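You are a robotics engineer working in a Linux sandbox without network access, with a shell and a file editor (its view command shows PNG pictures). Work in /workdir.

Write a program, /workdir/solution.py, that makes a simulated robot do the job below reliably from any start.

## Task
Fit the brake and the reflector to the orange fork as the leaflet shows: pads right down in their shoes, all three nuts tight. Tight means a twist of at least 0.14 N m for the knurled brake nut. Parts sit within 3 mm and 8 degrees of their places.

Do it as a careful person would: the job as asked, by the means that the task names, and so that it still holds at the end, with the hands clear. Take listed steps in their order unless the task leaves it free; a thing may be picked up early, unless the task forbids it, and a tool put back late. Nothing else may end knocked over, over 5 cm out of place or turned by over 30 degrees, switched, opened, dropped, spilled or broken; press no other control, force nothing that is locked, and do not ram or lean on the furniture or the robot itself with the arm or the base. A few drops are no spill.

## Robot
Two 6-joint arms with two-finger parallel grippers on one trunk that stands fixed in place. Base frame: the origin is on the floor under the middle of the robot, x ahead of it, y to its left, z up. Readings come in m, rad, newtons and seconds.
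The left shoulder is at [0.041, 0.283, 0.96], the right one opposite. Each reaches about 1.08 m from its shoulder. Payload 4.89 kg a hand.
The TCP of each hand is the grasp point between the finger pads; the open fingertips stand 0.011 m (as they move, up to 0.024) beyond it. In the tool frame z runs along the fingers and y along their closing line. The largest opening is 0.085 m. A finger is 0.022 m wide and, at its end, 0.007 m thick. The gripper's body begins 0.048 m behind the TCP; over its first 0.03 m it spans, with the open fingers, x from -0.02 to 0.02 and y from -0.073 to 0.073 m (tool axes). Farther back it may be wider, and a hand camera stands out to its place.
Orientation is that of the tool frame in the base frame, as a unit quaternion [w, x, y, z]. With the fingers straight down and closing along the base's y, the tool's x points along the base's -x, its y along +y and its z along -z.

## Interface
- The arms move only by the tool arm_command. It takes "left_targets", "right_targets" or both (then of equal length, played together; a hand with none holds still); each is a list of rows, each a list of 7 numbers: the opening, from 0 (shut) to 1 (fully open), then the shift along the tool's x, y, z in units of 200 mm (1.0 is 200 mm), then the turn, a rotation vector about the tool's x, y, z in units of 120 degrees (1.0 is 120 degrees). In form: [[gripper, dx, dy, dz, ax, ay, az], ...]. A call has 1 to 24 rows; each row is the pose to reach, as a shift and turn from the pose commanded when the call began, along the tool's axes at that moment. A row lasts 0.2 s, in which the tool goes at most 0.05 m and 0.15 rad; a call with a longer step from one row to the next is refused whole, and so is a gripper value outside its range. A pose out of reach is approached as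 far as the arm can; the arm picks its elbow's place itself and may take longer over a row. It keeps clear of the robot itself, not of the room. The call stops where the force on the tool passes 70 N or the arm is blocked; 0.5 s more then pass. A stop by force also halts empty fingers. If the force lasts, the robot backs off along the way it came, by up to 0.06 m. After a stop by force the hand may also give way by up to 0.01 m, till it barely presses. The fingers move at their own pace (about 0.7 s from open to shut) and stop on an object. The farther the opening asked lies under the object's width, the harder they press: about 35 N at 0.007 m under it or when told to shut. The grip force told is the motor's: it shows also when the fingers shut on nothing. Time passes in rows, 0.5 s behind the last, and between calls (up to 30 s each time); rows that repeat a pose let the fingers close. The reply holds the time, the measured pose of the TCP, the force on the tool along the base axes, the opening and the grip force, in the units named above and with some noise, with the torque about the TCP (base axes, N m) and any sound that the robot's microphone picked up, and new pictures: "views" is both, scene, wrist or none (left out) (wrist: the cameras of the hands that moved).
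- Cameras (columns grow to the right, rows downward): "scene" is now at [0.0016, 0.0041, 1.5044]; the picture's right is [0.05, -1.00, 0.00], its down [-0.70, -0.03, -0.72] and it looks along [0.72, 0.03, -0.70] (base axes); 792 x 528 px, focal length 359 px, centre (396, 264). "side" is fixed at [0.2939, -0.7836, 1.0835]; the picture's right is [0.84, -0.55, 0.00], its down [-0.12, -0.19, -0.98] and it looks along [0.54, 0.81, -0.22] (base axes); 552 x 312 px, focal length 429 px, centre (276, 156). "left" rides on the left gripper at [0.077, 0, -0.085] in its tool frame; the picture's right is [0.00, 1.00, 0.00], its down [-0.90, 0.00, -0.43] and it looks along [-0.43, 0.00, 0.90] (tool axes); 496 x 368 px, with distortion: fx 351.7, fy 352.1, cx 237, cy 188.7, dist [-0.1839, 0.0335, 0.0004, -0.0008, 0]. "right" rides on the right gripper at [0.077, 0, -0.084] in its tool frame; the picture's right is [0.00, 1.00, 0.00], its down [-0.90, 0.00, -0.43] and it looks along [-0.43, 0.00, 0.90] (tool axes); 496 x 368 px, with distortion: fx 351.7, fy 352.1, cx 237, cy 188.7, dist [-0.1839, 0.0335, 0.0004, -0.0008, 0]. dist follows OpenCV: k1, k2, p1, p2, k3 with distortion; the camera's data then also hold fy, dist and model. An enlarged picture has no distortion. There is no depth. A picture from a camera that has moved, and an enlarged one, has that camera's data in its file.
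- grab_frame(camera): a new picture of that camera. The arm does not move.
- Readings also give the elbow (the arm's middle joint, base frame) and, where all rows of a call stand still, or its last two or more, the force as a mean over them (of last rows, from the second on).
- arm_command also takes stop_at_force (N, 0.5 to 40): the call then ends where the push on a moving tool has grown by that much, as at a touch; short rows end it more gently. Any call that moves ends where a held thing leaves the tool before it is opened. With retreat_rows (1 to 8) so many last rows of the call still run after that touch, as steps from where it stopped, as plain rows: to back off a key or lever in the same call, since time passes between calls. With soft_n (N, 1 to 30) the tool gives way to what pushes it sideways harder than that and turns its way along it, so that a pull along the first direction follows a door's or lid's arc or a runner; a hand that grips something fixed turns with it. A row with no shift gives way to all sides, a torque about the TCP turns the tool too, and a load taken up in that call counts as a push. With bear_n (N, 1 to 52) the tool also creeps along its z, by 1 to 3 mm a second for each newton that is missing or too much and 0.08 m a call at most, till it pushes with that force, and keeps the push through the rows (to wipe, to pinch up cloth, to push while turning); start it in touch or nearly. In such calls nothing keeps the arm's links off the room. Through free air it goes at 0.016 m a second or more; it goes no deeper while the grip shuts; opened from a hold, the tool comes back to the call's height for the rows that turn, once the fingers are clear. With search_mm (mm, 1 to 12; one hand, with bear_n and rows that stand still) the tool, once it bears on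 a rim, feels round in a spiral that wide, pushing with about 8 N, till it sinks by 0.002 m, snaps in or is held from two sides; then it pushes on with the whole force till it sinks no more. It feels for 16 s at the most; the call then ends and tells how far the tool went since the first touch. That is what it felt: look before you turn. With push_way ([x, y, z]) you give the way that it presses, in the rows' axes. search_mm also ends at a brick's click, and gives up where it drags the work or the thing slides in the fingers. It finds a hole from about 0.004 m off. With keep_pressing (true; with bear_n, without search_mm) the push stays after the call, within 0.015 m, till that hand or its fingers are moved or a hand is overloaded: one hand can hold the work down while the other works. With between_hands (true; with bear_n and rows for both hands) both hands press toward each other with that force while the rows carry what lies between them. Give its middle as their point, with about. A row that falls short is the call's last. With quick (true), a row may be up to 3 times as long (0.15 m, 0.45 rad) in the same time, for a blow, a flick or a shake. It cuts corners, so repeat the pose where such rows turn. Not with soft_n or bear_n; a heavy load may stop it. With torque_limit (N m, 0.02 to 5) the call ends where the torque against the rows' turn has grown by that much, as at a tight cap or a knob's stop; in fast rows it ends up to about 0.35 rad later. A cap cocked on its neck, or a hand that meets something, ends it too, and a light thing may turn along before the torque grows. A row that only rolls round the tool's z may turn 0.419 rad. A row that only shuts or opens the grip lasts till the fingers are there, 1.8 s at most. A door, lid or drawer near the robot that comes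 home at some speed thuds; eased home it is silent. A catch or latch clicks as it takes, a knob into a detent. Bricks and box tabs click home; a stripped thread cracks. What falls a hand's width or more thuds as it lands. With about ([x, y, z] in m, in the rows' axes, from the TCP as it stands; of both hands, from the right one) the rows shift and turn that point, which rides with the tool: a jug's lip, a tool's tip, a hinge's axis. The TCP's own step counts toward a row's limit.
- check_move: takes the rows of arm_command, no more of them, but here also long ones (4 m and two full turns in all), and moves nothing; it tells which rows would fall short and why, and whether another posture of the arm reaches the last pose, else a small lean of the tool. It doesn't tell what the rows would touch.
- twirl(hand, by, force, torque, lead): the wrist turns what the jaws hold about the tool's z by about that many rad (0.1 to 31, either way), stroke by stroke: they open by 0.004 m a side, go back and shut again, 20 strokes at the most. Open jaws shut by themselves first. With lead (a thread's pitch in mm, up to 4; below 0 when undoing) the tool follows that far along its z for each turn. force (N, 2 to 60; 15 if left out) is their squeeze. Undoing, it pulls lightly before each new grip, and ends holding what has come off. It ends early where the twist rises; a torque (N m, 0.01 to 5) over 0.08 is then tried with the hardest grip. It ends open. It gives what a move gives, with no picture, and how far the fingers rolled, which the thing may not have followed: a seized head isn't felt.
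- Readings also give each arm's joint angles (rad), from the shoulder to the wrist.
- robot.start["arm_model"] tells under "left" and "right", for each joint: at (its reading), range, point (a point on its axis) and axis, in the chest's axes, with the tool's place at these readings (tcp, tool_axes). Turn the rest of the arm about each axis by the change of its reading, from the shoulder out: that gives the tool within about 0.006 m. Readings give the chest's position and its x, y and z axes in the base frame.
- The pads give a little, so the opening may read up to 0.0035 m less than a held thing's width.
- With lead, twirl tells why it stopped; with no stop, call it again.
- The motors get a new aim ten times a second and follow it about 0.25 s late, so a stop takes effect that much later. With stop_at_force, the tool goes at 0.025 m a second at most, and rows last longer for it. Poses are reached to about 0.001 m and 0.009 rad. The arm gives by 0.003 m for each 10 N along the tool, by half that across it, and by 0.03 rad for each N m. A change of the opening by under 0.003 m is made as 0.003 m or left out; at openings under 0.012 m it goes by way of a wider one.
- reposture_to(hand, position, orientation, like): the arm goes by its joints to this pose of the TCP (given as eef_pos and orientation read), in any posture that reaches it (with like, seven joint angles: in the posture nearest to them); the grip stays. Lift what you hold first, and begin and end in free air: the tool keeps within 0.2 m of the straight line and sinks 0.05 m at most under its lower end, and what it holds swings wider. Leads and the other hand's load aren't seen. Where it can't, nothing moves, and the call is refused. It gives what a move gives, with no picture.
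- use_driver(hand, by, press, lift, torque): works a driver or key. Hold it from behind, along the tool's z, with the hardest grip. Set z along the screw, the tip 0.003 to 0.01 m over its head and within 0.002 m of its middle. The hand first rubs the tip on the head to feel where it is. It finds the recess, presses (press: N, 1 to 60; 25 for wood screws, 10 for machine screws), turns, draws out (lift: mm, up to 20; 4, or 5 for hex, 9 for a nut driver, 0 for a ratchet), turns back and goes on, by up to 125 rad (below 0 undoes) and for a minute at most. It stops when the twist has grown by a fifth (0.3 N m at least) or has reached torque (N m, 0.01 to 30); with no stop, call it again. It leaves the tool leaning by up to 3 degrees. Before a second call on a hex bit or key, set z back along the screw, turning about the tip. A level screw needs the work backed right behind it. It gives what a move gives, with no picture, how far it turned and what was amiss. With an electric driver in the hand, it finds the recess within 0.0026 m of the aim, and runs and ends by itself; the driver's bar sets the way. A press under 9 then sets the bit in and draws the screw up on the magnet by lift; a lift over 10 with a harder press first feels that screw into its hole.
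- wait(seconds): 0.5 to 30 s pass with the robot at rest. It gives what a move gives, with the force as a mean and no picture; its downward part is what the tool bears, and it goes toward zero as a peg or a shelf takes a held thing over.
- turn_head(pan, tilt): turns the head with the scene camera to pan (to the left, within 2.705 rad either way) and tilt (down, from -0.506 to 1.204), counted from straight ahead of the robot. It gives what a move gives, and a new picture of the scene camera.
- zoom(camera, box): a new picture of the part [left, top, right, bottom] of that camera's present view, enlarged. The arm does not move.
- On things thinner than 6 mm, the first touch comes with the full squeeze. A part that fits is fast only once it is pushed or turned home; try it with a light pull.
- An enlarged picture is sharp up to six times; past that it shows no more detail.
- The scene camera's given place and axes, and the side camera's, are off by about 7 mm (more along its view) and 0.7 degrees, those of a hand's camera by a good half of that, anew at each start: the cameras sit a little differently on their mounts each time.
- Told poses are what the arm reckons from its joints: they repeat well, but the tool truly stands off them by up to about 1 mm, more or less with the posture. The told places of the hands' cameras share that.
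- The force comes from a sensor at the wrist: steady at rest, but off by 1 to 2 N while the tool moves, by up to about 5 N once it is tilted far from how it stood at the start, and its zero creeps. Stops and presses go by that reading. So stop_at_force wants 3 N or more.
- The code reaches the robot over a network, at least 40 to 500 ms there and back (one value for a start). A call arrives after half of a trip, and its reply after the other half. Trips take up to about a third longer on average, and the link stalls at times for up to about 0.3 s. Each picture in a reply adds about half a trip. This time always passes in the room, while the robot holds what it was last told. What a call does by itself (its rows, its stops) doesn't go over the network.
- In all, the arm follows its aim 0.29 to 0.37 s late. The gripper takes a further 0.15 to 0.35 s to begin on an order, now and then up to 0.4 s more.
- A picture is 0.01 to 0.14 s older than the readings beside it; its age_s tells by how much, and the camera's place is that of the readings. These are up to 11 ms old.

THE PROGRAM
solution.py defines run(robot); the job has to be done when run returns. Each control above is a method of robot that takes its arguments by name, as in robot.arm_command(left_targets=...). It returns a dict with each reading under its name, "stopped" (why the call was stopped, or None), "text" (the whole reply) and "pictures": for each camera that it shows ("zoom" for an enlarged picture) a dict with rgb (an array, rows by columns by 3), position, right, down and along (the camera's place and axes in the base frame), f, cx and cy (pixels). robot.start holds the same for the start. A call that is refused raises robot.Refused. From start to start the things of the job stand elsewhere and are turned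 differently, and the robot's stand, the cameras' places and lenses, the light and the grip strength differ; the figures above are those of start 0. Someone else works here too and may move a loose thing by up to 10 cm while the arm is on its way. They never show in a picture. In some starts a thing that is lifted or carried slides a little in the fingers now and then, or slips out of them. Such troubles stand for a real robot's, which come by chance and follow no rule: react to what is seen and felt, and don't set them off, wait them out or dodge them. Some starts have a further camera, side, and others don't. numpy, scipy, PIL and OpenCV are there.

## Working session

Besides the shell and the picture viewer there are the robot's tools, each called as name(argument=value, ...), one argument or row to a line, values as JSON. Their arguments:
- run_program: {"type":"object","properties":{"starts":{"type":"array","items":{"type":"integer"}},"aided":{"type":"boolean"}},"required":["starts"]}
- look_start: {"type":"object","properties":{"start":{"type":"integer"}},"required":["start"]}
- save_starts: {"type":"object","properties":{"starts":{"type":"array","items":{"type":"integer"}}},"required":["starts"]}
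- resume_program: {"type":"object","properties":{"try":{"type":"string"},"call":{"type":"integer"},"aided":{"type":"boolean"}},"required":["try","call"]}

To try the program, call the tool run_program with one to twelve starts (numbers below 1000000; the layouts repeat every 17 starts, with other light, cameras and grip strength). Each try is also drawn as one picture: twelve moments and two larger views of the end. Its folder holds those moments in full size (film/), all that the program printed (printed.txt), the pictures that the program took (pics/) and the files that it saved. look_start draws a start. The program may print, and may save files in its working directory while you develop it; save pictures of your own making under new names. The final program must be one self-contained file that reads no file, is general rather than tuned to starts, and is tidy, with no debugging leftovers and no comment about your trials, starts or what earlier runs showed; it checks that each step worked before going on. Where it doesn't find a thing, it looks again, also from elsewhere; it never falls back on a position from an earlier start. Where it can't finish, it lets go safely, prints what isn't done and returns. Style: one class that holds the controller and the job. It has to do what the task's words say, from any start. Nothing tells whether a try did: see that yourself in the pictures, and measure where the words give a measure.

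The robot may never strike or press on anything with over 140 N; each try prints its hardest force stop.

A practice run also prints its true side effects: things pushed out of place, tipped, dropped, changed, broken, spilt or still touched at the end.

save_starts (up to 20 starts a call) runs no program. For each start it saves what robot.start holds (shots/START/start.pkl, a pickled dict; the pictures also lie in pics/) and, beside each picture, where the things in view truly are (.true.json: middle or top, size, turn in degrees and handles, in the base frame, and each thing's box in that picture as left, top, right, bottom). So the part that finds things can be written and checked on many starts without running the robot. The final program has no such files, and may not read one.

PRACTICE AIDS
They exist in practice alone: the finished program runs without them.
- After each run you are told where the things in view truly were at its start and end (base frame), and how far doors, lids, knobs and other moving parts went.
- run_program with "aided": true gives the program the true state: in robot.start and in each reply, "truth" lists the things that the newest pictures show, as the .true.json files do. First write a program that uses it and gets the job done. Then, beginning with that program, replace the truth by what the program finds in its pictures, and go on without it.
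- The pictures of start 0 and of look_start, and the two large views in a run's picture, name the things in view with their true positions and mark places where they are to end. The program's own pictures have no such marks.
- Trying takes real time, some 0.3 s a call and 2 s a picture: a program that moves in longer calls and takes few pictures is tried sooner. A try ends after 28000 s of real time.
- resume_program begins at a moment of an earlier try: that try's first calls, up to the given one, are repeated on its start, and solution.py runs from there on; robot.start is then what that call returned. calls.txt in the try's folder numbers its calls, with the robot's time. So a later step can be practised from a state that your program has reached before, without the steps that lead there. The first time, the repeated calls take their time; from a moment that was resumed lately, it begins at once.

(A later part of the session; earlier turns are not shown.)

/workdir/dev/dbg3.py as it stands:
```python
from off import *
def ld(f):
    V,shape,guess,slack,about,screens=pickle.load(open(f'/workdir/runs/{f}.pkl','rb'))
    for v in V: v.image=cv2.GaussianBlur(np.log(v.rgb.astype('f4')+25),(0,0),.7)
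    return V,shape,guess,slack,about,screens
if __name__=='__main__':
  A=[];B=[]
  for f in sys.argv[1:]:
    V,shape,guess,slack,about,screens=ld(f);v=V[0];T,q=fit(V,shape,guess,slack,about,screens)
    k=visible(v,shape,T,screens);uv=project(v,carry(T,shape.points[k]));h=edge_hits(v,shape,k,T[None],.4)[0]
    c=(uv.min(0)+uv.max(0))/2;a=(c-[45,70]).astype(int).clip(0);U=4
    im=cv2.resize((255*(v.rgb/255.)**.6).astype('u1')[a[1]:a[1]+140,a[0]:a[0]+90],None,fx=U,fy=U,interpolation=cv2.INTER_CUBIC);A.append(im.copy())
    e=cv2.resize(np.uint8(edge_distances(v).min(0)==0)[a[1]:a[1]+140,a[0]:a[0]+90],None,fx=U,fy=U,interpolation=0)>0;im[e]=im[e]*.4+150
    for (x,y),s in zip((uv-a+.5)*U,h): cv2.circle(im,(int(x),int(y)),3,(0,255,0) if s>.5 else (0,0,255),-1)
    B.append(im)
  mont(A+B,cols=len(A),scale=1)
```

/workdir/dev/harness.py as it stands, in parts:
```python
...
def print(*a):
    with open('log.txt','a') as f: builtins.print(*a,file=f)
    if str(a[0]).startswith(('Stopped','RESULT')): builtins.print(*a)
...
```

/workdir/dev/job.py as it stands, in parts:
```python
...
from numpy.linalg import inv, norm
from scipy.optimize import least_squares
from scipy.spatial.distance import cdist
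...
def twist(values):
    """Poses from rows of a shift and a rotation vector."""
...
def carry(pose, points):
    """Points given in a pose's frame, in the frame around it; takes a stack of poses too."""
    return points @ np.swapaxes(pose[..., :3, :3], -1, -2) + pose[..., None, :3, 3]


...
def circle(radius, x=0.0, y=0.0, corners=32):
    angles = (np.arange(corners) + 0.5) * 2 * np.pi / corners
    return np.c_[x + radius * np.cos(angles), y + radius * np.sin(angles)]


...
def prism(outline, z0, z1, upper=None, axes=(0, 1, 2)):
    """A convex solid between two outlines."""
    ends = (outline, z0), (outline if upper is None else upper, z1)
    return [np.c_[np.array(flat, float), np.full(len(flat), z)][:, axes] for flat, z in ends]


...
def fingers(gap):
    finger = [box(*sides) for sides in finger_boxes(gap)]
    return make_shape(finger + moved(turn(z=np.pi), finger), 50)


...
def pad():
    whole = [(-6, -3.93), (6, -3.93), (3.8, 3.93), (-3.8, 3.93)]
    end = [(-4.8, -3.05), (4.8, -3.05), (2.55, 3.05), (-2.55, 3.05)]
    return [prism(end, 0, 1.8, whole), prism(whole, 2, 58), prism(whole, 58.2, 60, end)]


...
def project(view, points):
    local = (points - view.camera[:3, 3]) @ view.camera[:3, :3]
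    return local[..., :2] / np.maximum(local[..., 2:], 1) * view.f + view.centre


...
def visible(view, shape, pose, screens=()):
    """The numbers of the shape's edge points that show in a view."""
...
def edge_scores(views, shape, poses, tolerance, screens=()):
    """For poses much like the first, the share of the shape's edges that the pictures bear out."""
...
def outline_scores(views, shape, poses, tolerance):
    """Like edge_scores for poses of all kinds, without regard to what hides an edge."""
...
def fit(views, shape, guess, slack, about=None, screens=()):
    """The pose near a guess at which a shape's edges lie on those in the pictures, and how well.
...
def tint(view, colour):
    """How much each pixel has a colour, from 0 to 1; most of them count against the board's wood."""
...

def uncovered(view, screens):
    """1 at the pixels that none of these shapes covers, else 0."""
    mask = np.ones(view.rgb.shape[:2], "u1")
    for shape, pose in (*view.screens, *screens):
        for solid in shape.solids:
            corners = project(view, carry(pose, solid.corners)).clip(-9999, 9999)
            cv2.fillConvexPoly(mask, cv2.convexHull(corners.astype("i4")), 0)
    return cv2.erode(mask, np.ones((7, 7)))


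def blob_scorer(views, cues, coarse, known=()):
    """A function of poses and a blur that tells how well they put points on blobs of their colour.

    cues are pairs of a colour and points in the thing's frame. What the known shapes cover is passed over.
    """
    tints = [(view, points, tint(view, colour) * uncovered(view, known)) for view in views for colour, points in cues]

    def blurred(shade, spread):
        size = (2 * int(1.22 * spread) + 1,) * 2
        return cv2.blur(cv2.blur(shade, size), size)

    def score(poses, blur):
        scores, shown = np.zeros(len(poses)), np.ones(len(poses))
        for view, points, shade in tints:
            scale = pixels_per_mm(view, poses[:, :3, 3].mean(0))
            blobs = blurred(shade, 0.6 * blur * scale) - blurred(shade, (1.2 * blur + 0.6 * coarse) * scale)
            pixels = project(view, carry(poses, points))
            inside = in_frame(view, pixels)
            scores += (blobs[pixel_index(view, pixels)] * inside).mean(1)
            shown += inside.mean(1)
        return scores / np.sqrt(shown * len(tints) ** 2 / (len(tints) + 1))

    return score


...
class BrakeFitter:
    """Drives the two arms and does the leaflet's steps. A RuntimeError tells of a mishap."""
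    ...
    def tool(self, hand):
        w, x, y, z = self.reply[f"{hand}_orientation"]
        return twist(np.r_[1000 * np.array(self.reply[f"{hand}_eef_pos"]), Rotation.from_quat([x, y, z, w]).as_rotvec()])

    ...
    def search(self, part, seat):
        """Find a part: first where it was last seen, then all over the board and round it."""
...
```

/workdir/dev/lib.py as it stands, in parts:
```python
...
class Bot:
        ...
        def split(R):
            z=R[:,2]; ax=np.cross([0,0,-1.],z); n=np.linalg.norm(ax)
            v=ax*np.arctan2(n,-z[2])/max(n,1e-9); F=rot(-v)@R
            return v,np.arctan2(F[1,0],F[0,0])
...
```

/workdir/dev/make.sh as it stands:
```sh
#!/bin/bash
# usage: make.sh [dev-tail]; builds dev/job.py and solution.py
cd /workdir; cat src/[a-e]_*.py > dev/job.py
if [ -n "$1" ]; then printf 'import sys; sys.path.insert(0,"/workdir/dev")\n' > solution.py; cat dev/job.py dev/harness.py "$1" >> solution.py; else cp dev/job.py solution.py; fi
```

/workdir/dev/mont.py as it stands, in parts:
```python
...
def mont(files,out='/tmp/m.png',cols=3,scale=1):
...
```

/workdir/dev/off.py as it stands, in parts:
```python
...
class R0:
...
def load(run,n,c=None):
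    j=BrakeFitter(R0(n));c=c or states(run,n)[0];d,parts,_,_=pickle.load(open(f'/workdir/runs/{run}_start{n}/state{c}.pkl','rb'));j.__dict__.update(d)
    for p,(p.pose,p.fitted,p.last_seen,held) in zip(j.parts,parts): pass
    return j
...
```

View /tmp/m.png

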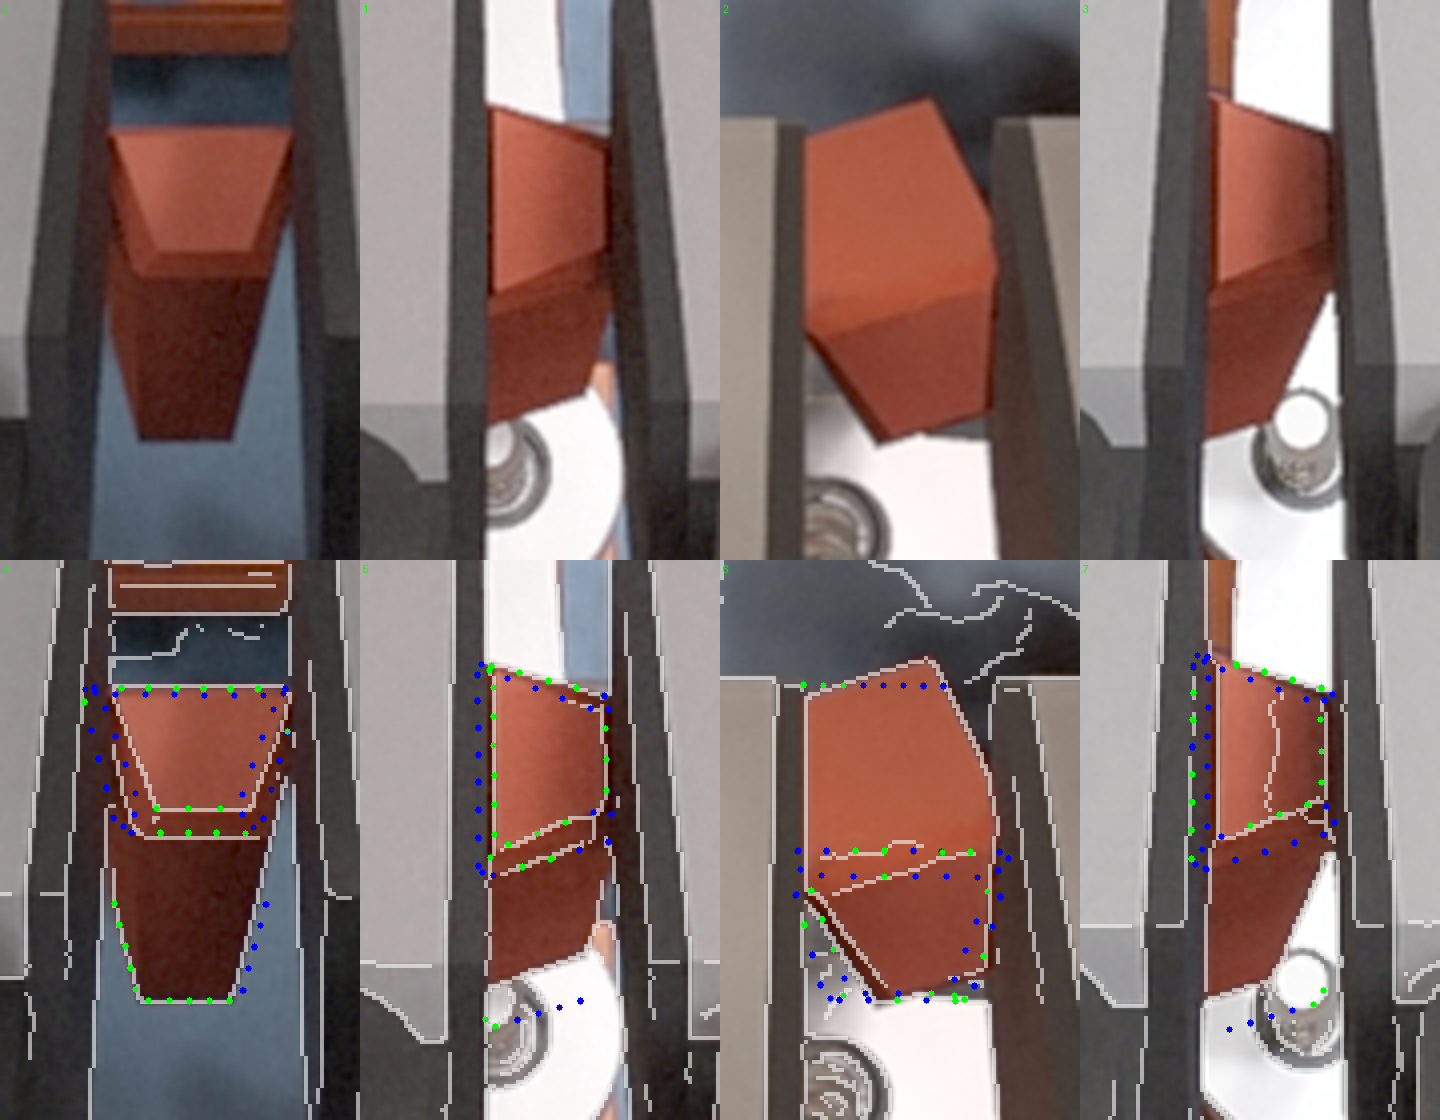

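```bash
cd /workdir; cp dev/job.py dev/job028.py; cp -r src src_ctx8b; grep -h -B2 "insert : True" runs/028_*/log.txt runs/025_*/log.txt | grep "slide : False" | awk '{h=$(NF-1); if (h<-2) print}' | head; echo; for r in 025 028; do for f in runs/${r}_*/log.txt; do awk '/ take /{p=$4} /insert : True/{print p,$(NF-1)}' $f; done; done | sort | awk '{a[$1]=a[$1]" "$2} END{for(k in a) print k,a[k]}' | python3 -c "
import sys,numpy as np
for l in sys.stdin:
    k,*v=l.split();v=np.sort(np.array(v,float));print(k,len(v),v[:4],np.median(v),v[-4:])"
```

```text
205 t=410 slide : False gap 11.2 F [-1.8 -2.4  1.1] h -5.8 (5s)
132 t=250 slide : False gap 18.0 F [ 0.1 -0.6  3.6] h -2.5 (12s)

reflector: 18 [-1.1 -0.7 -0.7 -0.2] 0.5 [1.4 1.7 2.6 2.7]
cradle 44 [-2.5 -2.  -1.7 -1.6] 0.5 [2.  2.3 2.6 3.3]
booster: 21 [-0.7 -0.3 -0.2 -0. ] 1.0 [1.3 1.3 1.5 2.4]
washer: 41 [8.1 8.2 8.2 8.5] 9.1 [9.5 9.5 9.6 9.6]
nut: 58 [-1.9  4.6  4.6  4.9] 5.95 [6.9 7.  7.  7.1]
sleeve: 40 [1.1 1.3 1.4 1.4] 1.95 [2.4 2.5 2.7 2.7]
clamp 40 [-1.2 -1.1 -1.1 -0.8] 0.5 [1.7 1.7 1.9 1.9]
pad: 49 [-5.8 -1.8 -1.2 -1.1] 0.6 [2.2 2.2 2.8 4.8]
```

```bash
cd /workdir; cat > dev/sub.py <<'E'
def sub(f,a,b):
    f='/workdir/src/'+{'a':'a_geom','b':'b_kit','c':'c_vision','d':'d_control','e':'e_job'}[f]+'.py'
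    s=open(f).read();assert s.count(a)==1,(f,a,s.count(a));open(f,'w').write(s.replace(a,b))
E
cd dev; cat > mlset.py <<'E'
# collect hard in-hand cases with their true centres
import job028 as J
from dbg3 import *
out=[]
for f in sorted(glob.glob('/workdir/runs/02[578]_*/log.txt')):
    name=None;prev=False;d=os.path.dirname(f)[14:]
    for l in open(f):
        m=re.search(r' take (.*?):',l)
        if m: name=m[1];first=True
        m=re.search(r'fit(\d+) measure_load q=(\S+) \[.*?\] err \[(.*?)\](?: dyaw (\S+))?',l)
        if m and not prev and os.path.exists(f'/workdir/runs/{d}/f{m[1]}.pkl'):
            V,shape,guess,slack,about,screens=ld(f'{d}/f{m[1]}');T,q=J.fit(V,shape,guess,slack,about,screens)
            c=carry(T,((shape.points.min(0)+shape.points.max(0))/2)[None])[0];e=np.array(m[3].split(),float)
            if abs(q-float(m[2]))<.015: out.append((f'{d}/f{m[1]}',name,first,c-[e[1],-e[0],e[2]],np.degrees(np.arctan2(T[1,0],T[0,0]))-float(m[4] or 0)))
        prev=bool(m)
        if m: first=False
pickle.dump(out,open('mlset.pkl','wb'));print([(o[0][2:].replace('_start','-'),o[1][:3],int(o[2])) for o in out])
E
OMP_NUM_THREADS=1 python3 mlset.py
```

```text
[('5-125/f031', 'pad', 1), ('5-215/f017', 'cla', 1), ('5-33/f130', 'ref', 1), ('5-53/f115', 'nut', 1), ('7-28/f186', 'was', 1), ('7-39/f041', 'cla', 1), ('7-39/f253', 'pad', 1), ('7-45/f336', 'pad', 1), ('8-179/f045', 'pad', 1), ('8-21/f070', 'cra', 1), ('8-21/f077', 'pad', 1), ('8-21/f120', 'pad', 1), ('8-21/f217', 'ref', 1), ('8-48/f091', 'pad', 1), ('8-48/f094', 'pad', 0), ('8-48/f097', 'pad', 0), ('8-48/f100', 'pad', 0), ('8-48/f103', 'pad', 0), ('8-48/f106', 'pad', 0), ('8-48/f111', 'pad', 0), ('8-48/f117', 'pad', 0), ('8-48/f174', 'pad', 1), ('8-48/f177', 'pad', 0), ('8-48/f180', 'pad', 0), ('8-48/f183',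 'pad', 0), ('8-48/f186', 'pad', 0), ('8-48/f189', 'pad', 0), ('8-48/f194', 'pad', 0), ('8-48/f238', 'pad', 1), ('8-53/f082', 'pad', 1), ('8-67/f052', 'pad', 1), ('8-67/f055', 'pad', 0), ('8-67/f069', 'pad', 0), ('8-79/f057', 'pad', 1)]
```

```bash
cd /workdir/dev; python3 - <<'E'
from sub import sub
sub('c','''    """The numbers of the shape's edge points that show in a view."""''','''    """The numbers of the shape's edge points that show in a view, thinned where an edge is seen end on."""''')
sub('c','''    seen = np.flatnonzero(np.where(shape.smooth, front_a != front_b, front_a | front_b)
                          & (abs((sight * shape.along).sum(1)) < 0.96)
''','''    seen = np.flatnonzero(np.where(shape.smooth, front_a != front_b, front_a | front_b)
                          & (np.arange(len(sight)) * 0.618 % 1 < 2 * norm(np.cross(sight, shape.along), axis=1))
''')
sub('d','''screens = [(fingers(self.gap(hand)), self.tool(hand))]''','''screens = [(fingers(self.gap(hand) - 1.6), self.tool(hand))]''')
sub('b','''def pad():
''','''def pad():
    """Its ends count threefold, since they alone tell how it hangs when it is seen along its length."""
''')
sub('b','''    return [prism(end, 0, 1.8, whole), prism(whole, 2, 58), prism(whole, 58.2, 60, end)]''','''    return [prism(whole, 2, 58)] + [prism(end, 0, 1.8, whole), prism(whole, 58.2, 60, end)]''')
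E
./make.sh; cat > mlcheck.py <<'E'
from dbg3 import *
S=pickle.load(open('mlset.pkl','rb'));j=BrakeFitter(R0(0))
def one(o):
    f,name,first,c,yaw=o;V,shape,guess,slack,about,screens=ld(f);v=V[0];part=[p for p in j.parts if p.name==name][0]
    gap=2*v.screens[0][0].solids[0].corners[:,1].min();v.screens=[(fingers(gap-1.6),v.screens[0][1])];sh=part.shape
    A,qa=fit(V,sh,guess,np.array([0.8, 0.7, 0.3, 0.01, 0.02, 0.03]),about,screens)
    B,qb=fit(V,sh,guess,np.array([3, 0.7, 0.5, 0.02, 0.15, 0.15]),about,screens)
    a=edge_scores(V,sh,np.array([A,B]),.4,screens);b=edge_scores(V,sh,np.array([B,A]),.4,screens)[::-1]
    def e(T):
        d=carry(T,((sh.points.min(0)+sh.points.max(0))/2)[None])[0]-c
        return f'{norm(d[:2]):.1f}/{(np.degrees(np.arctan2(T[1,0],T[0,0]))-yaw+90)%180-90:.0f}'
    ims=[]
    for T in (A,B):
        k=visible(v,sh,T,screens);uv=project(v,carry(T,sh.points[k]))
        if T is A: m=(uv.min(0)+uv.max(0))/2;a0=(m-[40,65]).astype(int).clip(0)
        im=cv2.resize((255*(v.rgb/255.)**.6).astype('u1')[a0[1]:a0[1]+130,a0[0]:a0[0]+80],(120,195))
        for x,y in (uv-a0+.5)*1.5: cv2.circle(im,(int(x),int(y)),1,(0,255,0),-1)
        ims.append(im)
    return f'{f[2:]:18s} {name[:3]} {int(first)} guess {e(guess)} A {e(A)} B {e(B)} q {qa:.2f} {qb:.2f} gain {a[1]-a[0]:.2f} {b[1]-b[0]:.2f}',np.hstack(ims)
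if __name__=='__main__':
    from multiprocessing import Pool
    R=Pool(2).map(one,S);print('\n'.join(r[0] for r in R));mont([r[1] for r,o in zip(R,S) if o[1]=='pad'][:28],cols=7,scale=1)
E
OMP_NUM_THREADS=1 python3 mlcheck.py
```

```text
5_start125/f031    pad 1 guess 1.8/-0 A 1.0/-1 B 1.0/-1 q 0.58 0.63 gain 0.06 0.06
5_start215/f017    cla 1 guess 1.0/-0 A 1.9/0 B 2.0/0 q 0.60 0.67 gain 0.07 0.07
5_start33/f130     ref 1 guess 0.8/0 A 0.6/0 B 0.4/0 q 0.47 0.49 gain 0.01 0.02
5_start53/f115     nut 1 guess 3.5/0 A 1.6/0 B 1.1/-0 q 0.44 0.47 gain 0.04 0.09
7_start28/f186     was 1 guess 1.1/-0 A 1.7/-0 B 2.2/-4 q 0.45 0.74 gain 0.33 0.29
7_start39/f041     cla 1 guess 0.5/1 A 1.3/0 B 1.3/0 q 0.53 0.53 gain -0.00 -0.00
7_start39/f253     pad 1 guess 0.7/0 A 0.9/1 B 0.9/1 q 0.61 0.62 gain 0.01 0.01
7_start45/f336     pad 1 guess 16.3/-0 A 16.4/1 B 18.6/2 q 0.35 0.47 gain 0.11 0.19
8_start179/f045    pad 1 guess 0.3/-1 A 0.5/-0 B 0.5/1 q 0.53 0.55 gain 0.01 0.01
8_start21/f070     cra 1 guess 1.2/1 A 1.5/1 B 1.6/1 q 0.52 0.52 gain 0.00 0.00
8_start21/f077     pad 1 guess 0.9/0 A 0.2/-0 B 0.2/-1 q 0.47 0.52 gain 0.05 0.05
8_start21/f120     pad 1 guess 0.4/1 A 0.4/0 B 0.3/-0 q 0.47 0.50 gain 0.04 0.05
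8_start21/f217     ref 1 guess 0.2/-1 A 0.4/-1 B 0.4/-1 q 0.47 0.53 gain 0.06 0.06
8_start48/f091     pad 1 guess 0.4/-18 A 0.4/-18 B 0.7/-9 q 0.45 0.51 gain 0.03 0.09
8_start48/f094     pad 0 guess 0.5/-17 A 0.5/-17 B 0.6/-9 q 0.36 0.53 gain 0.13 0.18
8_start48/f097     pad 0 guess 0.5/-16 A 0.1/-16 B 0.6/-9 q 0.38 0.48 gain 0.10 0.08
8_start48/f100     pad 0 guess 0.8/-15 A 0.6/-15 B 0.7/-10 q 0.37 0.46 gain 0.05 0.07
8_start48/f103     pad 0 guess 1.4/-15 A 1.3/-15 B 1.4/-12 q 0.41 0.47 gain 0.05 0.05
8_start48/f106     pad 0 guess 1.7/-14 A 1.1/-15 B 1.4/-14 q 0.41 0.44 gain 0.02 0.03
8_start48/f111     pad 0 guess 2.8/-14 A 1.3/-15 B 2.6/-2 q 0.31 0.54 gain 0.21 0.21
8_start48/f117     pad 0 guess 2.9/-3 A 2.5/-2 B 2.3/-1 q 0.51 0.51 gain -0.01 -0.00
8_start48/f174     pad 1 guess 2.4/0 A 3.3/-0 B 4.4/-3 q 0.31 0.39 gain 0.07 0.10
8_start48/f177     pad 0 guess 3.9/1 A 3.8/1 B 3.0/-2 q 0.31 0.43 gain 0.12 0.11
8_start48/f180     pad 0 guess 2.5/0 A 2.9/0 B 7.0/-3 q 0.35 0.39 gain -0.02 0.04
8_start48/f183     pad 0 guess 2.1/0 A 2.8/-0 B 1.7/-2 q 0.43 0.39 gain -0.05 -0.02
8_start48/f186     pad 0 guess 3.0/0 A 3.1/0 B 4.3/-2 q 0.41 0.46 gain 0.06 0.08
8_start48/f189     pad 0 guess 1.8/-0 A 0.6/-1 B 0.7/-3 q 0.41 0.48 gain 0.07 0.07
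8_start48/f194     pad 0 guess 11.5/0 A 10.9/-2 B 7.8/-11 q 0.45 0.47 gain -0.00 0.09
8_start48/f238     pad 1 guess 1.0/2 A 1.3/2 B 1.3/1 q 0.47 0.47 gain 0.01 0.01
8_start53/f082     pad 1 guess 0.7/-0 A 0.9/-0 B 0.8/0 q 0.50 0.52 gain 0.02 0.02
8_start67/f052     pad 1 guess 2.3/0 A 0.6/-0 B 0.7/1 q 0.61 0.67 gain 0.06 0.06
8_start67/f055     pad 0 guess 1.3/0 A 1.1/-0 B 0.3/0 q 0.44 0.63 gain 0.13 0.15
8_start67/f069     pad 0 guess 4.2/-3 A 4.4/-3 B 3.7/-0 q 0.22 0.58 gain 0.36 0.40
8_start79/f057     pad 1 guess 0.2/0 A 0.6/-1 B 0.3/1 q 0.54 0.58 gain 0.03 0.04
```

View /tmp/m.png

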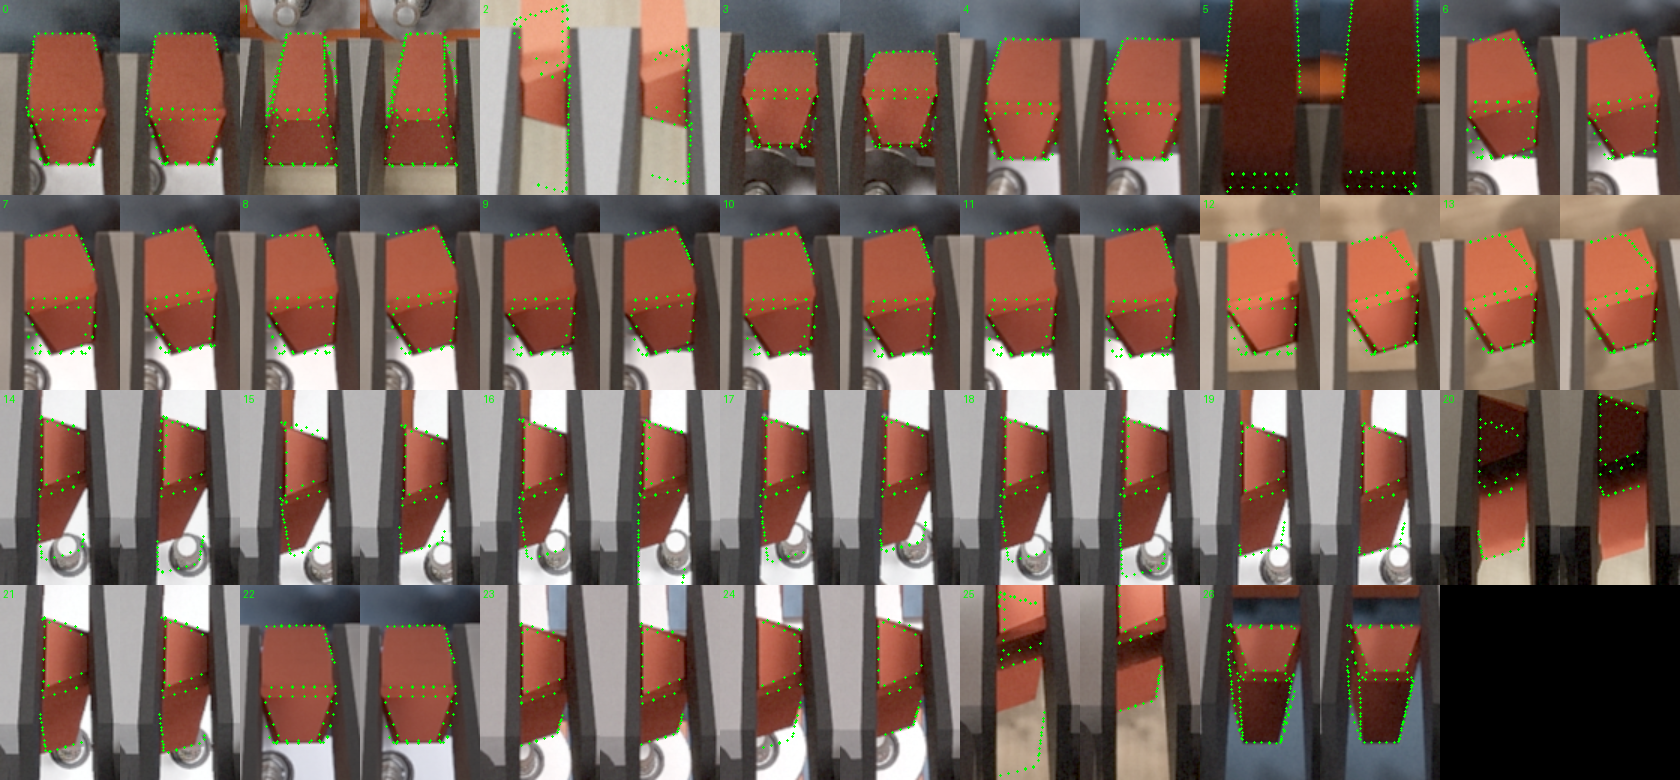

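```bash
cd /workdir/dev; python3 - <<'E'
from sub import sub
sub('b','''    """Its ends count threefold, since they alone tell how it hangs when it is seen along its length."""
''','')
sub('b','''    return [prism(whole, 2, 58)] + [prism(end, 0, 1.8, whole), prism(whole, 58.2, 60, end)]''','''    return [prism(end, 0, 1.8, whole), prism(whole, 2, 58), prism(whole, 58.2, 60, end)]''')
sub('a','from scipy.optimize import least_squares','from scipy.optimize import differential_evolution, least_squares')
sub('c','''def uncovered(view, screens):
    """1 at the pixels that none of these shapes covers, else 0."""
    mask = np.ones(view.rgb.shape[:2], "u1")
    for shape, pose in (*view.screens, *screens):
        for solid in shape.solids:
            corners = project(view, carry(pose, solid.corners)).clip(-9999, 9999)
            cv2.fillConvexPoly(mask, cv2.convexHull(corners.astype("i4")), 0)
    return cv2.erode(mask, np.ones((7, 7)))
''','''def covered(view, screens):
    """1 at the pixels that one of these shapes covers, else 0."""
    mask = np.zeros(view.rgb.shape[:2], "u1")
    for shape, pose in screens:
        for solid in shape.solids:
            corners = project(view, carry(pose, solid.corners)).clip(-9999, 9999)
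            cv2.fillConvexPoly(mask, cv2.convexHull(np.int32(corners + 0.5)), 1)
    return mask


def uncovered(view, screens):
    return 1 - cv2.dilate(covered(view, screens), np.ones((7, 7)))


def fit_blob(view, shape, colour, guess, slack, about):
    """A rough pose, maybe far from the guess, at which a shape shows its edges and fills the blob of its colour."""
    shade = (2 * tint(view, colour) - 1) * uncovered(view, [screen for screen in view.screens if screen[0] is not shape])
    area = (covered(view, [(shape, guess)]) * (shade != 0)).sum() + 100

    def poses(values):
        return about @ twist(values.T * slack) @ inv(about) @ guess

    def costs(values):
        masks = (covered(view, [(shape, pose)]) for pose in poses(values))
        filled = np.array([cv2.mean(shade, mask)[0] * cv2.countNonZero(mask) for mask in masks]) / area
        return 0.01 * (values ** 2).sum(0) - filled - outline_scores([view], shape, poses(values), 0.6)

    return poses(differential_evolution(costs, [(-3, 3)] * 6, "randtobest1bin", 60, tol=0, seed=0, polish=False,
                                        x0=np.zeros(6), vectorized=True, updating="deferred").x)
''')
sub('c','''    tints = [(view, points, tint(view, colour) * uncovered(view, known)) for view in views for colour, points in cues]
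''','''    tints = [(view, points, tint(view, colour) * uncovered(view, [*view.screens, *known]))
             for view in views for colour, points in cues]
''')
s=open('mlcheck.py').read()
s=s.replace("B,qb=fit(V,sh,guess,np.array([3, 0.7, 0.5, 0.02, 0.15, 0.15]),about,screens)","t=time.time();B0=fit_blob(v,sh,part.colour,guess,np.array([2.5,.6,.5,.03,.17,.13]),about);t=time.time()-t;B,qb=fit(V,sh,B0,np.array([.5,.5,.3,.01,.015,.03]),about,screens)")
s=s.replace("A {e(A)} B {e(B)}","A {e(A)} B0 {e(B0)} B {e(B)}").replace("{b[1]-b[0]:.2f}'","{b[1]-b[0]:.2f} {t:.0f}s'").replace("for T in (A,B):","for T in (B0,B):").replace("if T is A","if T is B0")
open('mlcheck.py','w').write(s)
E
./make.sh; python3 -c "import scipy;print(scipy.__version__)"; OMP_NUM_THREADS=1 python3 mlcheck.py
```

```text
1.16.1multiprocessing.pool.RemoteTraceback: 
"""
Traceback (most recent call last):
  File "/workdir/dev/mlcheck.py", line 7, in one
    t=time.time();B0=fit_blob(v,sh,part.colour,guess,np.array([2.5,.6,.5,.03,.17,.13]),about);t=time.time()-t;B,qb=fit(V,sh,B0,np.array([.5,.5,.3,.01,.015,.03]),about,screens)
                     ~~~~~~~~^^^^^^^^^^^^^^^^^^^^^^^^^^^^^^^^^^^^^^^^^^^^^^^^^^^^^^^^^^^^^^^^
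  File "/workdir/dev/job.py", line 608, in fit_blob
    return poses(differential_evolution(costs, [(-3, 3)] * 6, "randtobest1bin", 60, tol=0, seed=0, polish=False,
                 ~~~~~~~~~~~~~~~~~~~~~~^^^^^^^^^^^^^^^^^^^^^^^^^^^^^^^^^^^^^^^^^^^^^^^^^^^^^^^^^^^^^^^^^^^^^^^^^
ValueError: Please select a valid mutation strategy
"""

The above exception was the direct cause of the following exception:

Traceback (most recent call last):
  File "/workdir/dev/mlcheck.py", line 22, in <module>
    R=Pool(2).map(one,S);print('\n'.join(r[0] for r in R));mont([r[1] for r,o in zip(R,S) if o[1]=='pad'][:28],cols=7,scale=1)
ValueError: Please select a valid mutation strategy
```

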